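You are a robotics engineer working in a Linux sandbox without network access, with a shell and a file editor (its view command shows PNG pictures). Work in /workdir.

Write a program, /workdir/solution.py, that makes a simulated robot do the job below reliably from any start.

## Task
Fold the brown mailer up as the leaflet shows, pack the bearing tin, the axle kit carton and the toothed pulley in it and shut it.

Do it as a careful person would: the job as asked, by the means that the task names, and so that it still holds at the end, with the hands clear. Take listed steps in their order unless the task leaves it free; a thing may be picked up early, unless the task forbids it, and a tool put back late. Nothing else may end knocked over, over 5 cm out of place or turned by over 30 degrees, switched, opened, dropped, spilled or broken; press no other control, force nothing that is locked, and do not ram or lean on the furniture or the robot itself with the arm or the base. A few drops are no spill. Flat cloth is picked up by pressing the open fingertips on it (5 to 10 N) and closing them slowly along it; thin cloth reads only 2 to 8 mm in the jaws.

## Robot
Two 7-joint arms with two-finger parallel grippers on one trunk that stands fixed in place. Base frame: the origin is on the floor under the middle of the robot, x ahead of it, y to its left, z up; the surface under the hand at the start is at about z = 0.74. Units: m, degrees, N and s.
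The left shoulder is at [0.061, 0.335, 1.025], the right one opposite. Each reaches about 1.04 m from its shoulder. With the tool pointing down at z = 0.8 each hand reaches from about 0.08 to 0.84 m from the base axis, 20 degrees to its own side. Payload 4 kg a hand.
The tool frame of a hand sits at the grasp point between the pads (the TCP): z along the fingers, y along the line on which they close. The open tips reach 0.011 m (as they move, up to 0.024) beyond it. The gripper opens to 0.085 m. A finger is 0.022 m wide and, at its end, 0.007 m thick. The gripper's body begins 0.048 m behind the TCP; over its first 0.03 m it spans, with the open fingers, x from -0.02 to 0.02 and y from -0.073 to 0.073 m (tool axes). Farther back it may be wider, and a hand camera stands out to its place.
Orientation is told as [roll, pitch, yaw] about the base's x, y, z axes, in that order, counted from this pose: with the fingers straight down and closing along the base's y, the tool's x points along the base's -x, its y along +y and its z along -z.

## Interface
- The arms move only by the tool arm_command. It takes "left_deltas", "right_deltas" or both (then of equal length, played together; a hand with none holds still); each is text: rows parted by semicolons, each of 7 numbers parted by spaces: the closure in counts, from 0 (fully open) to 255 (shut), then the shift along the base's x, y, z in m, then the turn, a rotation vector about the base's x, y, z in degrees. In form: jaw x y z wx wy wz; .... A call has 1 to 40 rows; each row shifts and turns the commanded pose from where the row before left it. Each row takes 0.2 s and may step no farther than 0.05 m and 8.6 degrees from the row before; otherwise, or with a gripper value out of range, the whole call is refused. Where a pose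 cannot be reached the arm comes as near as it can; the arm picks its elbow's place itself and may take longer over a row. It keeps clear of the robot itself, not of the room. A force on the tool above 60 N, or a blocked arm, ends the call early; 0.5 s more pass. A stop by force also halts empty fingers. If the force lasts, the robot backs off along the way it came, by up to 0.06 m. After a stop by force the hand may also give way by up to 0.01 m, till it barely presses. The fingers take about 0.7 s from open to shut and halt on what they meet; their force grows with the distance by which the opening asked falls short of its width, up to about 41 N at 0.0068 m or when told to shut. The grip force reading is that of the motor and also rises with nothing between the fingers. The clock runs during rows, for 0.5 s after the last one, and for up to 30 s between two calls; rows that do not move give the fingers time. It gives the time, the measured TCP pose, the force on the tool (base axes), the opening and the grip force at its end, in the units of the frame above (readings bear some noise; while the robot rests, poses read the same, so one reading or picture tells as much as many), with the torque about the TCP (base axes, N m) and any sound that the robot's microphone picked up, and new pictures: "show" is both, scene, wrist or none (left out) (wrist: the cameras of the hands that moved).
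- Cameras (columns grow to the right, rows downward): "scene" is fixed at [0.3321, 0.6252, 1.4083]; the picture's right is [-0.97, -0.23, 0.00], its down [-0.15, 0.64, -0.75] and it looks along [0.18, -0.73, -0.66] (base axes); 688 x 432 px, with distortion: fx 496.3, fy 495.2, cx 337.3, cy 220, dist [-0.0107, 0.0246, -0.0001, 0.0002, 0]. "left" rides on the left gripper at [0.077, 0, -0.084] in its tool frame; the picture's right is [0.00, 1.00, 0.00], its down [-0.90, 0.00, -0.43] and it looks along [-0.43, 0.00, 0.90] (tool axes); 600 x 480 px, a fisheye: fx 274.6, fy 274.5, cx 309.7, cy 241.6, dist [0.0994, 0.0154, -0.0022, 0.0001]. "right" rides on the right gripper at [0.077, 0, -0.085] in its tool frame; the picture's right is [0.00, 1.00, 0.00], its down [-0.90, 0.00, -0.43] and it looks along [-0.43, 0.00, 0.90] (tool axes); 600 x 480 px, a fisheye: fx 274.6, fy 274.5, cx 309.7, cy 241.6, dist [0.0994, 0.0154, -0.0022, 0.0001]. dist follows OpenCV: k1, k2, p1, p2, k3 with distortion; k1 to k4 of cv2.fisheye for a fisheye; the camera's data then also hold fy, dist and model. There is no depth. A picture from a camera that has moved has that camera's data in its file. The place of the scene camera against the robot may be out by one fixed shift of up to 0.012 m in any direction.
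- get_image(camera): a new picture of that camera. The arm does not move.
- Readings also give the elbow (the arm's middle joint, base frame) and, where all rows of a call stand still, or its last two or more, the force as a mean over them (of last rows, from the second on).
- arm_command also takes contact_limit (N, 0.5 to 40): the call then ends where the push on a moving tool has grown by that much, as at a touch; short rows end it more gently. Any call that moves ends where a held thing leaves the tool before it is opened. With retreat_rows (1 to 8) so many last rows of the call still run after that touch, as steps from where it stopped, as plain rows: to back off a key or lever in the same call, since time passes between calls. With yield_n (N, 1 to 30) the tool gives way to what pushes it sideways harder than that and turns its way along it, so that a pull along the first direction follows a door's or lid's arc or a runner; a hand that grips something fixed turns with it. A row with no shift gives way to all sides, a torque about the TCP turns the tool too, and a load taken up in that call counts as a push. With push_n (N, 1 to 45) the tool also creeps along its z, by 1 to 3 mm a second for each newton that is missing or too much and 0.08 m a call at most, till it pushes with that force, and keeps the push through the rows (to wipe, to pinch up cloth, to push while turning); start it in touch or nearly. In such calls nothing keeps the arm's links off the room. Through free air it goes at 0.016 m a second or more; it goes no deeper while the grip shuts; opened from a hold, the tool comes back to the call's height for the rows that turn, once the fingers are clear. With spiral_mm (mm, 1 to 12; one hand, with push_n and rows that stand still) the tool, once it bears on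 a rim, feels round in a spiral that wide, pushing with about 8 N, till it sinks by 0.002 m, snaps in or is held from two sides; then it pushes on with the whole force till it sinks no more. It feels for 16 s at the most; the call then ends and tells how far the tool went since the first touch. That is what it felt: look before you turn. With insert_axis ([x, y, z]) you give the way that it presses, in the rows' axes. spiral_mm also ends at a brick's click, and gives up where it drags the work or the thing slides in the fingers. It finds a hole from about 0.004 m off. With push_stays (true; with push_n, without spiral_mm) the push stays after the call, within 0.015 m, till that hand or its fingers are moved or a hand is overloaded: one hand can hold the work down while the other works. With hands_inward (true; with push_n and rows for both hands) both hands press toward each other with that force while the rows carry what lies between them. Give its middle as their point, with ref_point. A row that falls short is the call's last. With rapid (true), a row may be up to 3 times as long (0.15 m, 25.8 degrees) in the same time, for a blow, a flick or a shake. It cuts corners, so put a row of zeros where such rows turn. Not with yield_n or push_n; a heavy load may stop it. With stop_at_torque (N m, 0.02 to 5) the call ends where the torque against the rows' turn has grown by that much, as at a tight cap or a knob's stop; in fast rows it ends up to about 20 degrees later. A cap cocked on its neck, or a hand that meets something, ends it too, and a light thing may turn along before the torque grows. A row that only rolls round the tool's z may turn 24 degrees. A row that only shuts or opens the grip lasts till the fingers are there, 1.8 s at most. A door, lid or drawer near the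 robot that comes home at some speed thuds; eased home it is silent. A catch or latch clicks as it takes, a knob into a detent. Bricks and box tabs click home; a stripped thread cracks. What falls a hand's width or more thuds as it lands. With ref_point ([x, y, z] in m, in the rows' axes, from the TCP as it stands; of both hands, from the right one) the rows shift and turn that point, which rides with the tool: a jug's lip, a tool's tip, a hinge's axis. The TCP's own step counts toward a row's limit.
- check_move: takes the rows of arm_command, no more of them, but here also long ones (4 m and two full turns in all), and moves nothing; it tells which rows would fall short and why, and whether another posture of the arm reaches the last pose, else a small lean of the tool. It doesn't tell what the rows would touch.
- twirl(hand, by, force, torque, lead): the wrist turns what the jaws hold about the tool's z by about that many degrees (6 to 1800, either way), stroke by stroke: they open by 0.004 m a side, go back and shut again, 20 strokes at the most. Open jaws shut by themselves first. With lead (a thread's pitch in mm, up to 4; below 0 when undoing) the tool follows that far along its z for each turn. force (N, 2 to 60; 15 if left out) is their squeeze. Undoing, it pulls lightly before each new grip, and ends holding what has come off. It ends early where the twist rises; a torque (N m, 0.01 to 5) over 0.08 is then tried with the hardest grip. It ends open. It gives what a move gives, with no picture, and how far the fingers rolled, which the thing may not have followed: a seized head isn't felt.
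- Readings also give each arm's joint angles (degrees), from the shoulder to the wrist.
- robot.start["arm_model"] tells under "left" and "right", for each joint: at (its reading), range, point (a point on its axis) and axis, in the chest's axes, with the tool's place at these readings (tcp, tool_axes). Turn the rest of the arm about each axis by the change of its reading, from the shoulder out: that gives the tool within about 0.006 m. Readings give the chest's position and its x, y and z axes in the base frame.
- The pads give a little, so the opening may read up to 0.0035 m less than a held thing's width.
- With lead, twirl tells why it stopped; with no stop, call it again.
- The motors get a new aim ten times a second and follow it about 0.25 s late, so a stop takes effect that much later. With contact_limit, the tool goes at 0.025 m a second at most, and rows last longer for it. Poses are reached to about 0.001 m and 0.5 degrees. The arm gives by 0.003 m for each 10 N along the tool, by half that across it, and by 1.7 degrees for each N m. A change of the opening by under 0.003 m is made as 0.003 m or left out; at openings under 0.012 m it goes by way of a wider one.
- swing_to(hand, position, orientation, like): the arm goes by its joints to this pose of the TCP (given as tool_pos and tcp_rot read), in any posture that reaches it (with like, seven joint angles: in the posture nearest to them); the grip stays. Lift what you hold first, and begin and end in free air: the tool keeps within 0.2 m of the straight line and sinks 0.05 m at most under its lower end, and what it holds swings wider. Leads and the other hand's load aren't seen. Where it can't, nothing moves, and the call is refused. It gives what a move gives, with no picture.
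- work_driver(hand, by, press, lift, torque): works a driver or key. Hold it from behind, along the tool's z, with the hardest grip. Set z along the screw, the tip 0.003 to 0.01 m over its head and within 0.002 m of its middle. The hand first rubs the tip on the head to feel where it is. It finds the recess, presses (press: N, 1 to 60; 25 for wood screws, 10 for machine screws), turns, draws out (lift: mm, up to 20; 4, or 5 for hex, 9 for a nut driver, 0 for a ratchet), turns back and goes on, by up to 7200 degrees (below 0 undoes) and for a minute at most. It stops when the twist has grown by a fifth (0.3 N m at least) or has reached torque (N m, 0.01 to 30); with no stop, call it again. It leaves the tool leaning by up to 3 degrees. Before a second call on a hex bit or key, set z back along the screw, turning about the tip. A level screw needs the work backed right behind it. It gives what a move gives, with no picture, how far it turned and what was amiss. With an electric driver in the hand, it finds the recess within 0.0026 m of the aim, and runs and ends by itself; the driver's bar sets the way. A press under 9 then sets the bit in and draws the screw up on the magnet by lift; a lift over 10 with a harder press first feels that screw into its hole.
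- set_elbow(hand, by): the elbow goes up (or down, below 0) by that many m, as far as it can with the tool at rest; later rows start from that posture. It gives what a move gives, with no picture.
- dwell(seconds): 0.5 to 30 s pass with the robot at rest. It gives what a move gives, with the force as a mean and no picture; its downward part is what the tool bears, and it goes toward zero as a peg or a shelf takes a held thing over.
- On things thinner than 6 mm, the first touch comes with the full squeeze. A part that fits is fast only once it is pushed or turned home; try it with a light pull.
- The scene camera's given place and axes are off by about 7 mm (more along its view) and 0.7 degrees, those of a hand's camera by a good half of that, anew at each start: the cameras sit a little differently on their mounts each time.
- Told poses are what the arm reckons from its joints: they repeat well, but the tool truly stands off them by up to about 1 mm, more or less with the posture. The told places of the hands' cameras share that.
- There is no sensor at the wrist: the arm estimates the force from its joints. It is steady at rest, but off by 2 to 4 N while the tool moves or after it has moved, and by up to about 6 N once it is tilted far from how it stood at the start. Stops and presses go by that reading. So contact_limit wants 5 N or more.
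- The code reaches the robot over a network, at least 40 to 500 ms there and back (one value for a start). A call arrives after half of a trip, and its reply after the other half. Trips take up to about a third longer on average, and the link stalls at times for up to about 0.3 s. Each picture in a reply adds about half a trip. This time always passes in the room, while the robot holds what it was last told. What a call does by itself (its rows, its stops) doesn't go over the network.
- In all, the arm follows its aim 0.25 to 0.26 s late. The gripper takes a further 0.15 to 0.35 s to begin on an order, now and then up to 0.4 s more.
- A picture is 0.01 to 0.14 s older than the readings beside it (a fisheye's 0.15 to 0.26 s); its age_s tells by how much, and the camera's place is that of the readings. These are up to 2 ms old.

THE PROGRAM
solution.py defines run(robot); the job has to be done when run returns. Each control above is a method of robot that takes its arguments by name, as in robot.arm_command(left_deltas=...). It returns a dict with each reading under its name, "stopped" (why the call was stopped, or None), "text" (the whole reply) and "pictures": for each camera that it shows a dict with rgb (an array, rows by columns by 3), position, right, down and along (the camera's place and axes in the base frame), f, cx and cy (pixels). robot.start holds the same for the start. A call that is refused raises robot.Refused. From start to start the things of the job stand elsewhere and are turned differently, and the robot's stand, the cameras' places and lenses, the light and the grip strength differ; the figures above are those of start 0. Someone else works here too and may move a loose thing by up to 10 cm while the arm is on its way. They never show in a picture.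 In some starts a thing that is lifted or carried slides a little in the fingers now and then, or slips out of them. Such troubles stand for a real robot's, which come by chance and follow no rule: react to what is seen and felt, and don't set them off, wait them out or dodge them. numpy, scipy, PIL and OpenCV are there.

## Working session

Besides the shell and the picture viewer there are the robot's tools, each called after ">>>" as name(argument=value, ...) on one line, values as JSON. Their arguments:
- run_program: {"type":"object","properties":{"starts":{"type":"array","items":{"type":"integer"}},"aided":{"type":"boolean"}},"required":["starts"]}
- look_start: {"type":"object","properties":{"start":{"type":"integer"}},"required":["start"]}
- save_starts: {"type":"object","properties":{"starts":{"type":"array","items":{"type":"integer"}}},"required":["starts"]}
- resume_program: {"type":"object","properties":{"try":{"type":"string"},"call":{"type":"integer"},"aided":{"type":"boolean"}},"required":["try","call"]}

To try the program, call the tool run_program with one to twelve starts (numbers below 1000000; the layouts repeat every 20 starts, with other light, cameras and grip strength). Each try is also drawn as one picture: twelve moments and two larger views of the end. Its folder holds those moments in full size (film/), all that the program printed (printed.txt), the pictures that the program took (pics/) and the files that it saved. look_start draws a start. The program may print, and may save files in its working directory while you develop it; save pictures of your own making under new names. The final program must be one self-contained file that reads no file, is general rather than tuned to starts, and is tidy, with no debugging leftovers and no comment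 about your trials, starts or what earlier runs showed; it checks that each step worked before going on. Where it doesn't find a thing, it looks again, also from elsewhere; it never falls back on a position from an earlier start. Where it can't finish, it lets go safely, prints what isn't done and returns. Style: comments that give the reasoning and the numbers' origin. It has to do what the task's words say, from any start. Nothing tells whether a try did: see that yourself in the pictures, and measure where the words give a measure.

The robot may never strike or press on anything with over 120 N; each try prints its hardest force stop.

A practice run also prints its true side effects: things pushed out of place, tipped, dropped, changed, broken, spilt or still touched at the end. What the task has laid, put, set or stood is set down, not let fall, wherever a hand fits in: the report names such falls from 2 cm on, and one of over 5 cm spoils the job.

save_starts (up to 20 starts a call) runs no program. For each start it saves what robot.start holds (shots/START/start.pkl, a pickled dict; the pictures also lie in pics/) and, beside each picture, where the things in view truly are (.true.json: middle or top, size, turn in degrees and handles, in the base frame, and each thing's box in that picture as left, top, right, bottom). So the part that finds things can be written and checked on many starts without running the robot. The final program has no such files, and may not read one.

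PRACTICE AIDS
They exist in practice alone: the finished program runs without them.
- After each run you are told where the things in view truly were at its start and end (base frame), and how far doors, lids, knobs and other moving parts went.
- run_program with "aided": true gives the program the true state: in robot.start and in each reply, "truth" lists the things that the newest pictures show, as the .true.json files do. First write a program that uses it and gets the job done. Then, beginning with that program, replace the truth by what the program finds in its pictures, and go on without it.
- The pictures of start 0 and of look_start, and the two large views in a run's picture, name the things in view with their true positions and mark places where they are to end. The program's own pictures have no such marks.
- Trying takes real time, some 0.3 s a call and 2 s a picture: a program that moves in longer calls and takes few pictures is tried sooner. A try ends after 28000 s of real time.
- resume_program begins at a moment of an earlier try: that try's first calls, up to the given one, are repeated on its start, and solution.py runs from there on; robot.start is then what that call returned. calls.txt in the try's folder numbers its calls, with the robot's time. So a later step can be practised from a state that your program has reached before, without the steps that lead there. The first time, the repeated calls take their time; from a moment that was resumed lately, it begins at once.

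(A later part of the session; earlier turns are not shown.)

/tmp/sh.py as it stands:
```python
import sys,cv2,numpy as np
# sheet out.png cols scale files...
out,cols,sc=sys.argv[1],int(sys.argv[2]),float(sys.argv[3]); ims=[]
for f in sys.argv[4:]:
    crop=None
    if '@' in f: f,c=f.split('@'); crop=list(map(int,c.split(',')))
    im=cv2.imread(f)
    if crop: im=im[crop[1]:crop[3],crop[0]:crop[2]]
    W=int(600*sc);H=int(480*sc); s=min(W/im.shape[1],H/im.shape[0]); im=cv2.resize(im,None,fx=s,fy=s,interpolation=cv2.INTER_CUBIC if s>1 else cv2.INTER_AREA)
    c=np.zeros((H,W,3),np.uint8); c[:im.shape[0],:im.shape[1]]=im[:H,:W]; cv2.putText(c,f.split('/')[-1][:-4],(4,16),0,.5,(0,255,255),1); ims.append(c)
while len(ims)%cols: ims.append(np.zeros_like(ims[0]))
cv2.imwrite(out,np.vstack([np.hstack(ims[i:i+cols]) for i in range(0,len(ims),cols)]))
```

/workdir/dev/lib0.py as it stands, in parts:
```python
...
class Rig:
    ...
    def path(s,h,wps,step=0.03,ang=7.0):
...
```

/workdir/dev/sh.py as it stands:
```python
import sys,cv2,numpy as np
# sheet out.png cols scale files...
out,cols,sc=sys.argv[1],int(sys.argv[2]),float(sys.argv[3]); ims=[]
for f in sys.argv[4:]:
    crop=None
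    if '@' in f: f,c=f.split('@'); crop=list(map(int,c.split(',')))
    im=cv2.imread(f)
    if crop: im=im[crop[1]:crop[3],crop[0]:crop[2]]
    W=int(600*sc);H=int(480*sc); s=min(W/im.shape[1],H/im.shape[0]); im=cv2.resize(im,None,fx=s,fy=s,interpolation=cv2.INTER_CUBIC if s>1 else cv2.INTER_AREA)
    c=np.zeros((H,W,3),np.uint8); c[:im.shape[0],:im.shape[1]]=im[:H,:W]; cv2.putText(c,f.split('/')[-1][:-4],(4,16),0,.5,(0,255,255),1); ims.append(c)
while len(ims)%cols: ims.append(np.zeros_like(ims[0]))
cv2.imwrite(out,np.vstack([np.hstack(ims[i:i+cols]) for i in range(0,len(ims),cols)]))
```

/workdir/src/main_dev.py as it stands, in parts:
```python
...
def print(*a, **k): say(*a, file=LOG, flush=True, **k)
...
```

View /workdir/runs/037_start41/film.png

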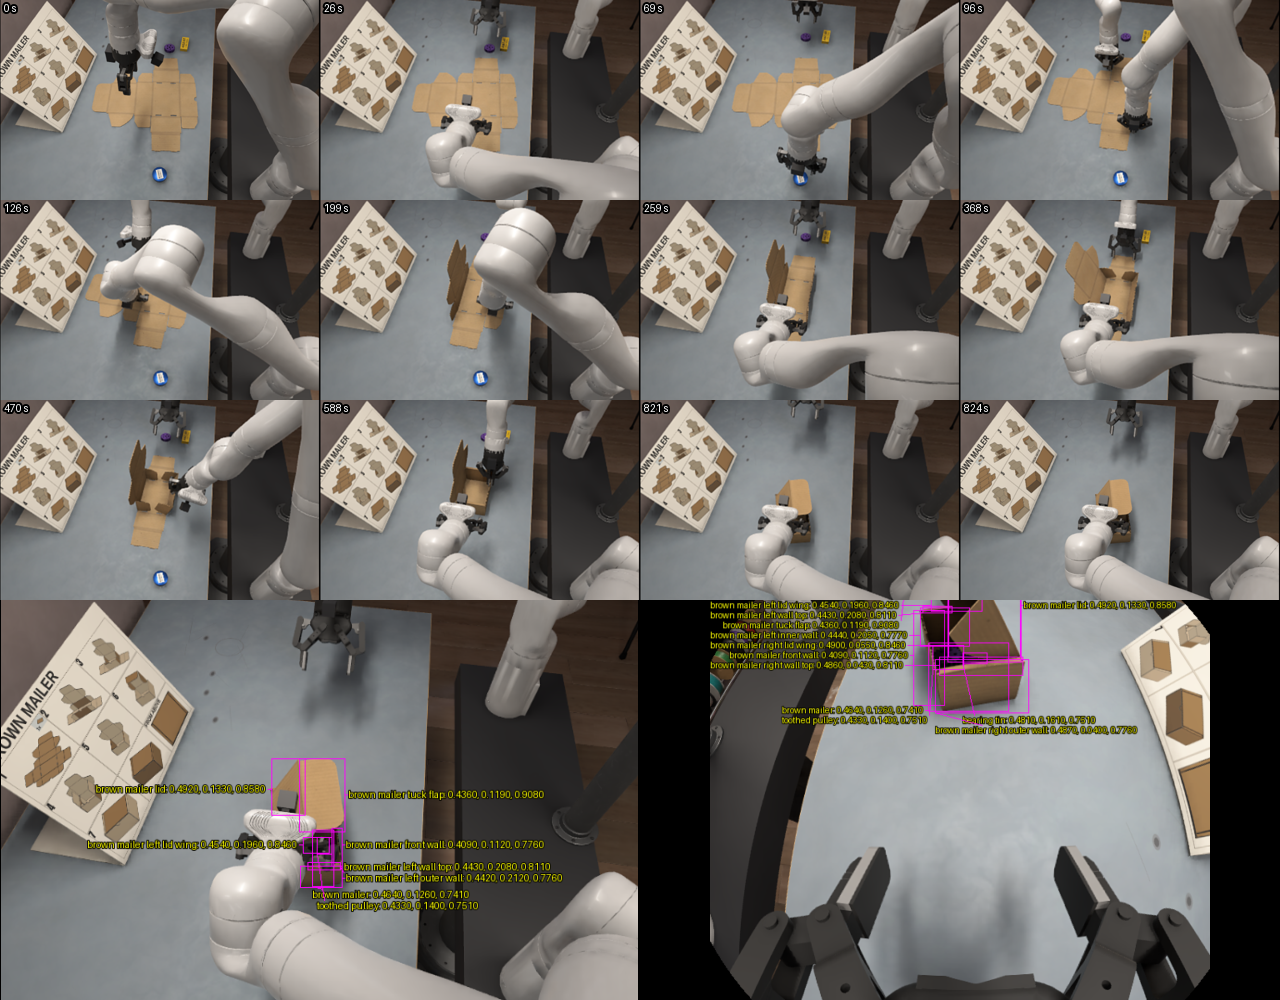

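```bash
cd /workdir; for s in 40 41 42 43; do sed -n '/== 9/,/== 10/p' runs/037_start$s/log.txt | cut -c1-120 | head -8; done; python3 - <<'E'
import re
for s in (42,):
    calls=[l.split() for l in open(f'/workdir/runs/037_start{s}/calls.txt')][1:]
    import glob,os
    pics=sorted(os.path.basename(p) for p in glob.glob(f'/workdir/runs/037_start{s}/pics/*.png'))
    gi=[c[0] for c in calls if c[-1]=='get_image']
    pics=[p for p in pics if not p.startswith('000')]
    print(len(gi),len(pics)); print([(a,b[:-4]) for a,b in zip(gi,pics) if 232<int(a)<280])
E
```

```text
== 9 pack the axle kit carton t=613 call=230
#232 get_ready<pack 0% (470 -0 -90) err -1.5 -1.3 0.8 
#234 still_there<pick axle (413 -395 81) true (413 -395 -99)
#239 put_in<pack 0% (470 -0 -90) err -1.8 -1.2 0.5 
#244 pack 0% (477 -1 -89) err -1.4 -1.4 0.3 
#247 lies_inside<pack axle (473 -37 176) true (473 -37 -4)
axle kit carton lies at 35.6 -4.4
#254 pack 0% (477 -2 -89) err -1.4 -1.6 0.3 
== 9 pack the axle kit carton t=631 call=255
#257 get_ready<pack 0% (475 -1 -92) err 0.4 -0.5 0.2 
#259 still_there<pick axle (382 -380 88) true (381 -380 -92)
#264 put_in<pack 0% (476 -2 -92) err 0.5 -0.8 0.1 
#269 pack 0% (476 -2 -92) err 0.5 -0.5 0.3 
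#272 lies_inside<pack axle (482 -41 178) true (480 -41 -2)
axle kit carton lies at 39.0 7.5
== 10 pack the toothed pulley t=664 call=272
== 9 pack the axle kit carton t=581 call=238
#240 get_ready<pack 0% (470 0 -91) err -0.7 -0.6 0.2 
#242 still_there<pick axle (360 -400 84) true (361 -401 84)
#247 put_in<pack 0% (470 0 -91) err -0.8 -0.7 -0.0 
#252 pack 0% (476 -0 -89) err -1.3 -1.1 -0.4 
#255 lies_inside<pack axle (472 -37 177) true (473 -36 177)
axle kit carton lies at 36.7 -3.8
#262 pack 0% (476 -0 -89) err -1.2 -1.3 -0.3 
== 9 pack the axle kit carton t=602 call=238
#240 get_ready<pack 0% (472 -0 -89) err -2.1 -1.2 0.8 
#242 still_there<pick axle (438 -379 132) true (438 -379 -49)
#247 put_in<pack 0% (471 1 -90) err -2.9 -0.4 0.2 
#252 pack 0% (479 -1 -87) err -1.5 -1.1 -0.1 
#255 lies_inside<pack axle (473 -36 179) true (474 -37 -1)
axle kit carton lies at 34.6 -8.2
#262 pack 0% (480 -1 -87) err -1.4 -1.1 -0.0 
122 122
[('234', '274_right'), ('235', '275_left'), ('237', '277_right'), ('239', '279_right'), ('240', '280_left'), ('242', '282_right'), ('247', '287_left'), ('251', '292_right'), ('252', '293_left'), ('254', '295_left'), ('261', '302_right'), ('262', '303_left'), ('264', '305_left'), ('271', '313_right'), ('272', '314_left'), ('274', '316_left')]
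```

```bash
cd /workdir; P=runs/037_start42/pics; python3 dev/sh.py /tmp/a.png 3 0.8 $P/287_left.png $P/295_left.png $P/305_left.png; grep -n "^25[3-9]\|^26[0-6]" runs/037_start42/joints.txt | cut -c1-150
```

```text
162:253 arm_command lies_inside<pack [-24  44 -58 114 -16  21  84] [ 323  454 1329] [1 2 1] [-51  48 -58 112  -9  40  99] [ 251 -577 1307] [0 0 0]
163:255 arm_command withdraw<lies_inside [-50  49 -57 110  -8  40  99] [ 258  575 1304] [2 1 1] [-51  49 -58 112  -9  40  99] [ 251 -577 1307] [0 1 0]
164:256 arm_command drag<pack [ 12  45 -38 104  47  26 101] [ 351  273 1323] [0 0 2] [-51  49 -58 112  -9  40  99] [ 251 -577 1307] [0 0 0]
165:257 arm_command drag<pack [ 13  46 -37 105  47  25 100] [ 352  270 1322] [0 0 2] [-51  49 -58 112  -9  40  99] [ 251 -577 1307] [0 1 0]
166:258 arm_command drag<pack [ 12  47 -38 103  47  26 102] [ 358  273 1316] [1 1 0] [-51  49 -58 112  -9  40  99] [ 251 -577 1307] [0 1 0]
167:259 arm_command drag<pack [  0  36 -52 103  37  39 111] [ 305  336 1367] [ 1  3 -1] [-51  49 -58 112  -9  40  99] [ 251 -577 1307] [0 0 0]
168:260 arm_command withdraw<drag [-50  49 -58 110  -8  41  99] [ 257  575 1304] [1 2 1] [-51  48 -58 112  -9  40  99] [ 251 -577 1307] [0 0 0]
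169:263 arm_command lies_inside<pack [-24  45 -58 114 -15  21  84] [ 324  456 1327] [0 2 2] [-51  48 -58 112  -9  40  99] [ 251 -577 1308] [ 0  0 -1]
170:265 arm_command withdraw<lies_inside [-50  50 -58 110  -8  40  99] [ 257  579 1301] [1 2 0] [-51  48 -58 112  -9  40  99] [ 251 -577 1307] [ 0  1 
171:266 arm_command drag<pack [ 17  43 -31 106  51  22  94] [ 336  251 1333] [1 2 0] [-51  48 -58 112  -9  40  99] [ 251 -577 1307] [0 0 0]
```

View /tmp/a.png

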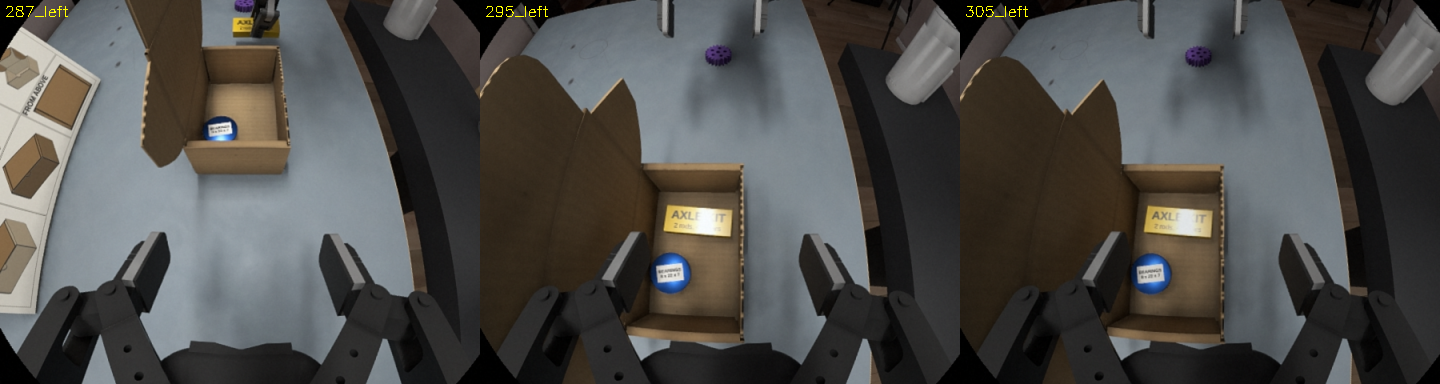

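```bash
cd /workdir; ls; wc -l src/*.py
```

```text
__pycache__
dev
pics
runs
shots
solution.py
src
start0
    84 src/dry.py
  1100 src/good_028.py
  1717 src/good_037.py
    81 src/main_dev.py
   624 src/old_p5.py
   179 src/p1_shape.py
   166 src/p2_arms.py
   344 src/p3_eyes.py
   166 src/p4_moves.py
   780 src/p5_job.py
    54 src/stub_eyes.py
     5 src/sub.py
    20 src/x1.py
    11 src/x2.py
  5331 total
```

```bash
cd /workdir/src; cat p1_shape.py p2_arms.py
```

```text
"""Fold the brown mailer as its leaflet shows, pack three things in it and shut it.

Lengths are in mm and angles in degrees. The mailer's own frame has its origin under the middle of
the base panel: u runs toward the right side wall, v toward the lid and w up. A side and the hand
that works on it are both called k (+1 right, -1 left); an end is e (+1 back, -1 front).
"""
import itertools
import re
from collections import namedtuple

import cv2
import numpy as np
from scipy.optimize import least_squares
from scipy.spatial.transform import Rotation

U, V, W = np.eye(3)
RIGHT, LEFT, BACK, FRONT = 1, -1, 1, -1
SIDE = {RIGHT: 'right', LEFT: 'left'}
END = {BACK: 'back', FRONT: 'front'}
TABLE = 740.0  # height of the table top, from the task


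class Trouble(Exception):
    """A step did not come out as it should."""


def sin(a):
    return np.sin(np.radians(a))


def cos(a):
    return np.cos(np.radians(a))


def tan(a):
    return np.tan(np.radians(a))


def norm(a):
    return float(np.linalg.norm(a))


def unit(a):
    return np.asarray(a, float) / norm(a)


def wrap(a, turn=360):
    return (a + turn / 2) % turn - turn / 2


def rot(axis, angle):
    x, y, z = unit(axis)
    K = np.array([[0, -z, y], [z, 0, -x], [-y, x, 0]])
    return np.eye(3) + sin(angle) * K + (1 - cos(angle)) * K @ K


class Frame(namedtuple('Frame', 'x y yaw')):
    """The place of something that lies on the table."""

    @property
    def R(self):
        return rot(W, self.yaw)

    @property
    def origin(self):
        return np.array([self.x, self.y, TABLE])

    def to_base(self, points):
        return np.asarray(points, float) @ self.R.T + self.origin

    def to_local(self, points):
        return (np.asarray(points, float) - self.origin) @ self.R

    def toward(self, other, part):
        return Frame(self.x + part * (other.x - self.x), self.y + part * (other.y - self.y),
                     self.yaw + part * wrap(other.yaw - self.yaw))

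    def apart(self, other, radius=200):
        """About how far a point that far from the origin moves between the two places."""
        turn = abs(np.radians(wrap(other.yaw - self.yaw)))
        return np.hypot(other.x - self.x, other.y - self.y) + radius * turn


# ---------------------------------------------------------------- the mailer

CARD = 3.0  # thickness; the creases lie in the middle of it
BACK_CREASE, LID_CREASE, TUCK_CREASE = 56.5, 125.6, 235.1  # v on the flat blank
WING_CREASE, EAR_CREASE, OUTER_CREASE, INNER_CREASE = 77.0, 85.0, 88.3, 164.0  # u

Panel = namedtuple('Panel', 'parent hinge outward outline')


def wall(e):
    return END[e] + ' wall'


def ear(k, e):
    return '%s %s ear' % (SIDE[k], END[e])


def wing(k):
    return SIDE[k] + ' lid wing'


def side_panels(k):
    return [SIDE[k] + name for name in (' outer wall', ' wall top', ' inner wall')]


def cut_blank():
    """The blank as convex panels, measured on pictures of it lying flat."""
    def band(u, v0, v1):
        return [(-u, v0), (u, v0), (u, v1), (-u, v1)]

    panels = {'base': Panel(None, None, None, band(OUTER_CREASE, -BACK_CREASE, BACK_CREASE))}
    for e in END:
        panels[wall(e)] = Panel('base', (0, e * BACK_CREASE), e * V,
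                                band(EAR_CREASE, e * BACK_CREASE, e * LID_CREASE))
    panels['lid'] = Panel(wall(BACK), (0, LID_CREASE), V, band(WING_CREASE, LID_CREASE, TUCK_CREASE))
    half = [(72.7, TUCK_CREASE)] + [(51 + 21.7 * cos(a), 276.9 + 21.7 * sin(a)) for a in (0, 30, 60, 90)]
    panels['tuck flap'] = Panel('lid', (0, TUCK_CREASE), V, half + [(-u, v) for u, v in half[::-1]])
    for k in SIDE:
        def add(name, parent, outline):
            panels[name] = Panel(parent, (k * outline[0][0], 0), k * U, [(k * u, v) for u, v in outline])

        def mirrored(half):
            return half + [(u, -v) for u, v in half[::-1]]

        for e in END:
            outline = [(EAR_CREASE, 59.5), (137.3, 59.5), (137.3, 107.7), (113, 121.6), (EAR_CREASE, 124)]
            add(ear(k, e), wall(e), [(u, e * v) for u, v in outline])
        outer, top, inner = side_panels(k)
        add(outer, 'base', mirrored([(OUTER_CREASE, 58.2), (157.3, 58.2)]))
        add(top, outer, mirrored([(157.3, 54), (INNER_CREASE, 54)]))
        add(inner, top, mirrored([(INNER_CREASE, 54), (232.3, 50.7)]))
        add(wing(k), 'lid', [(WING_CREASE, 126.7), (92, 131.4), (106, 139), (119, 151), (137, 174.5), (137, 208), (WING_CREASE, 229.5)])
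    return panels


PANELS = cut_blank()


def placing(name, angles):
    """(R, t) that takes a panel from its place in the flat blank to its place at these creases."""
    panel = PANELS[name]
    if panel.parent is None:
        return np.eye(3), np.zeros(3)
    parent_R, parent_t = placing(panel.parent, angles)
    hinge = np.array([*panel.hinge, CARD / 2])
    R = rot(np.cross(panel.outward, W), angles.get(name, 0))
    return parent_R @ R, parent_R @ (hinge - R @ hinge) + parent_t


def outer_face(name, angles, u, v, off=0):
    """The point (u, v) of a panel's outer face, stood off from it, and the face's normal."""
    R, t = placing(name, angles)
    return R @ np.array([u, v, -off]) + t, -R @ W


class Mailer:
    """What is known of the mailer: where it lies and how far each crease is bent."""

    def __init__(self):
        self.frame = None
        self.angles = dict.fromkeys(PANELS, 0.0)


class Item:
    """A thing to pack. Its frame's x runs along its length; it is gripped across its width."""

    def __init__(self, name, length, width, hue):
        self.name, self.length, self.width, self.hue = name, length, width, hue
        self.is_round = length == width
        self.height = 16
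        self.frame = None
        self.packed = False

    @property
    def radius(self):
        return self.width / 2 if self.is_round else np.hypot(self.length, self.width) / 2


# ---------------------------------------------------------------- the arms

OPEN = 85.0
WRIST = 310.0  # from the TCP back to the wrist, from the arm's model
SHOULDER = {k: np.array([61.0, -k * 335.0, 1025.0]) for k in SIDE}
POSTURE = [-51, 53, -62, 109, 0, 41, 91]  # either arm beside the mailer, its elbow out and no joint near a stop
STRAIGHT_DOWN = np.diag([-1.0, 1.0, -1.0])  # the tool's axes at roll = pitch = yaw = 0


def reach(gap):
    """How far the fingertips stand beyond the TCP: 11 open, 24 shut, on the arc of a 57 mm link."""
    return np.sqrt(57.2 ** 2 - (gap / 2 - 4.9) ** 2) - 32.1 - 0.9 * (1 - gap / OPEN)


def axes(up, camera):
    """Tool axes with the wrist toward `up` and the camera as nearly as may be toward `camera`."""
    z = -unit(up)
    x = unit(camera - z * (z @ camera))
    return np.stack([x, np.cross(z, x), z], 1)


def heading_of(k, R):
    """The hand's roll from 'camera toward the robot', counted the way the wrist is free to go.

    The last joint has about 45 degrees of room to the other side, hence the range -45 to 315.
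    """
    x, z = R[:, 0], R[:, 2]
    x = x - x[2] * (z - W) / (z[2] - 1)  # the camera's side once the lean is taken out
    return (np.degrees(np.arctan2(k * x[1], -x[0])) + 45) % 360 - 45


def upright(k, heading):
    return rot(W, -k * heading) @ STRAIGHT_DOWN


class Pose(namedtuple('Pose', 'tip R gap step', defaults=(OPEN, 40.0))):
    """The point between the fingertips, the tool's axes, the opening, and the mm per row to get there."""

    @property
    def tcp(self):
        return self.tip - self.R[:, 2] * reach(self.gap)

    def shifted(self, by):
        return self._replace(tip=self.tip + by)

    def raised_to(self, height):
        return self.shifted(W * max(0.0, height - self.tip[2]))

    def drawn_back(self, by):
        return self.shifted(-by * self.R[:, 2])

    def slow(self, step):
        return self._replace(step=step)

    def with_gap(self, gap):
        """The hand stays where it is and only the fingers move."""
        return self._replace(tip=self.tcp + self.R[:, 2] * reach(gap), gap=gap)

    def in_base(self, frame):
        return self._replace(tip=frame.to_base(self.tip), R=frame.R @ self.R)

    def in_frame(self, frame):
        return self._replace(tip=frame.to_local(self.tip), R=frame.R.T @ self.R)


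def stretch(k, pose):
    """Distance from the shoulder to the wrist; the elbow's range allows 245 to 735."""
    return norm(pose.tcp - WRIST * pose.R[:, 2] - SHOULDER[k])


class Arms:
    """Turns poses in the base frame into rows, and keeps track of what each hand was last told."""

    def __init__(self, robot):
        self.robot = robot
        self.reading = robot.start
        self.told = {k: self.measured(k) for k in SIDE}
        self.heard = ''

    def call(self, control, **arguments):
        try:
            self.reading = getattr(self.robot, control)(**arguments)
        except self.robot.Refused as refusal:
            for k in SIDE:
                self.settle(k)
            raise Trouble('a move was refused: %s' % refusal) from refusal

    def gap(self, k):
        return 1000 * self.reading[SIDE[k] + '_finger_gap']

    def force(self, k):
        return np.array(self.reading[SIDE[k] + '_wrist_force'])

    def measured(self, k):
        gap = float(np.clip(self.gap(k), 0, OPEN))
        R = Rotation.from_euler('xyz', self.reading[SIDE[k] + '_tcp_rot'], degrees=True).as_matrix() @ STRAIGHT_DOWN
        return Pose(1000 * np.array(self.reading[SIDE[k] + '_tool_pos']) + R[:, 2] * reach(gap), R, gap)

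    def settle(self, k):
        """Take the reading for what the hand was told: right in free air, and after any stop."""
        self.told[k] = self.measured(k).with_gap(self.told[k].gap)

    def rows(self, k, poses):
        """Cuts the way through these poses into steps that a row may take."""
        rows, last = [], self.told[k]
        for pose in poses:
            a, b = heading_of(k, last.R), heading_of(k, pose.R)
            legs = [pose]
            if abs(a - b) > 150:  # the shortest turn might lead through the wrist's stop
                legs.insert(0, pose._replace(tip=(last.tip + pose.tip) / 2, R=upright(k, (a + b) / 2)))
            for leg in legs:
                turn = Rotation.from_matrix(leg.R @ last.R.T).as_rotvec()
                n = int(max(1, np.ceil(norm(leg.tcp - last.tcp) / leg.step - 1e-6), np.ceil(np.degrees(norm(turn)) / 8)))
                for part in np.arange(1, n + 1) / n:
                    R = Rotation.from_rotvec(turn * part).as_matrix() @ last.R
                    tcp = last.tcp + part * (leg.tcp - last.tcp)
                    rows.append(leg._replace(tip=tcp + R[:, 2] * reach(leg.gap), R=R))
                last = leg
        return rows

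    def move(self, ways, carrying=False, **options):
        """Takes each hand through its poses. Returns True if a contact_limit or the loss of a load ended the move."""
        plan = {k: self.rows(k, poses) for k, poses in ways.items()}
        length = max(map(len, plan.values()))
        for first in range(0, length, 40):
            deltas = {}
            for k, rows in plan.items():
                text = []
                for i in range(first, min(length, first + 40)):
                    pose, last = rows[min(i, len(rows) - 1)], self.told[k]
                    turn = np.degrees(Rotation.from_matrix(pose.R @ last.R.T).as_rotvec())
                    jaw = round(255 * (1 - pose.gap / (OPEN + 0.2)))
                    text.append('%d %.6f %.6f %.6f %.4f %.4f %.4f' % (jaw, *(pose.tcp - last.tcp) / 1000, *turn))
                    self.told[k] = pose
                deltas[SIDE[k] + '_deltas'] = ';'.join(text)
            self.call('arm_command', **deltas, **options)
            self.heard += ' '.join(re.findall(r'heard:(.*)', self.reading['text']))
            why = self.reading['stopped'] or ('out of reach' if 'out of reach' in self.reading['text'] else None)
            if why:
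                for k in plan:
                    self.settle(k)
                if 'left the tool' in why:
                    if carrying:
                        return True
                    # Card that springs off a finger sets this off too; callers check the opening.
                    row = first + int(re.search(r'row (\d+)', why).group(1)) - 1
                    return self.move({k: rows[min(row, len(rows) - 1):] for k, rows in plan.items()}, **options)
                if 'contact_limit' in options and 'reach' not in why:
                    return True
                raise Trouble('a move ended early: ' + why)
        return False

    def swing(self, k, pose):
        """Goes there by the joints, into the posture that all later moves are laid out for."""
        turn = Rotation.from_matrix(pose.R @ STRAIGHT_DOWN).as_euler('xyz', degrees=True)
        self.call('swing_to', hand=SIDE[k], position=(pose.tcp / 1000).tolist(), orientation=turn.tolist(), like=POSTURE)
        self.settle(k)

    def wrist_flipped(self, k):
        """A move that straightens the wrist may leave it bent the other way, with its stops elsewhere."""
        return self.reading[SIDE[k] + '_joint angles'][5] < 0

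    def wait(self, seconds):
        self.call('dwell', seconds=seconds)
```

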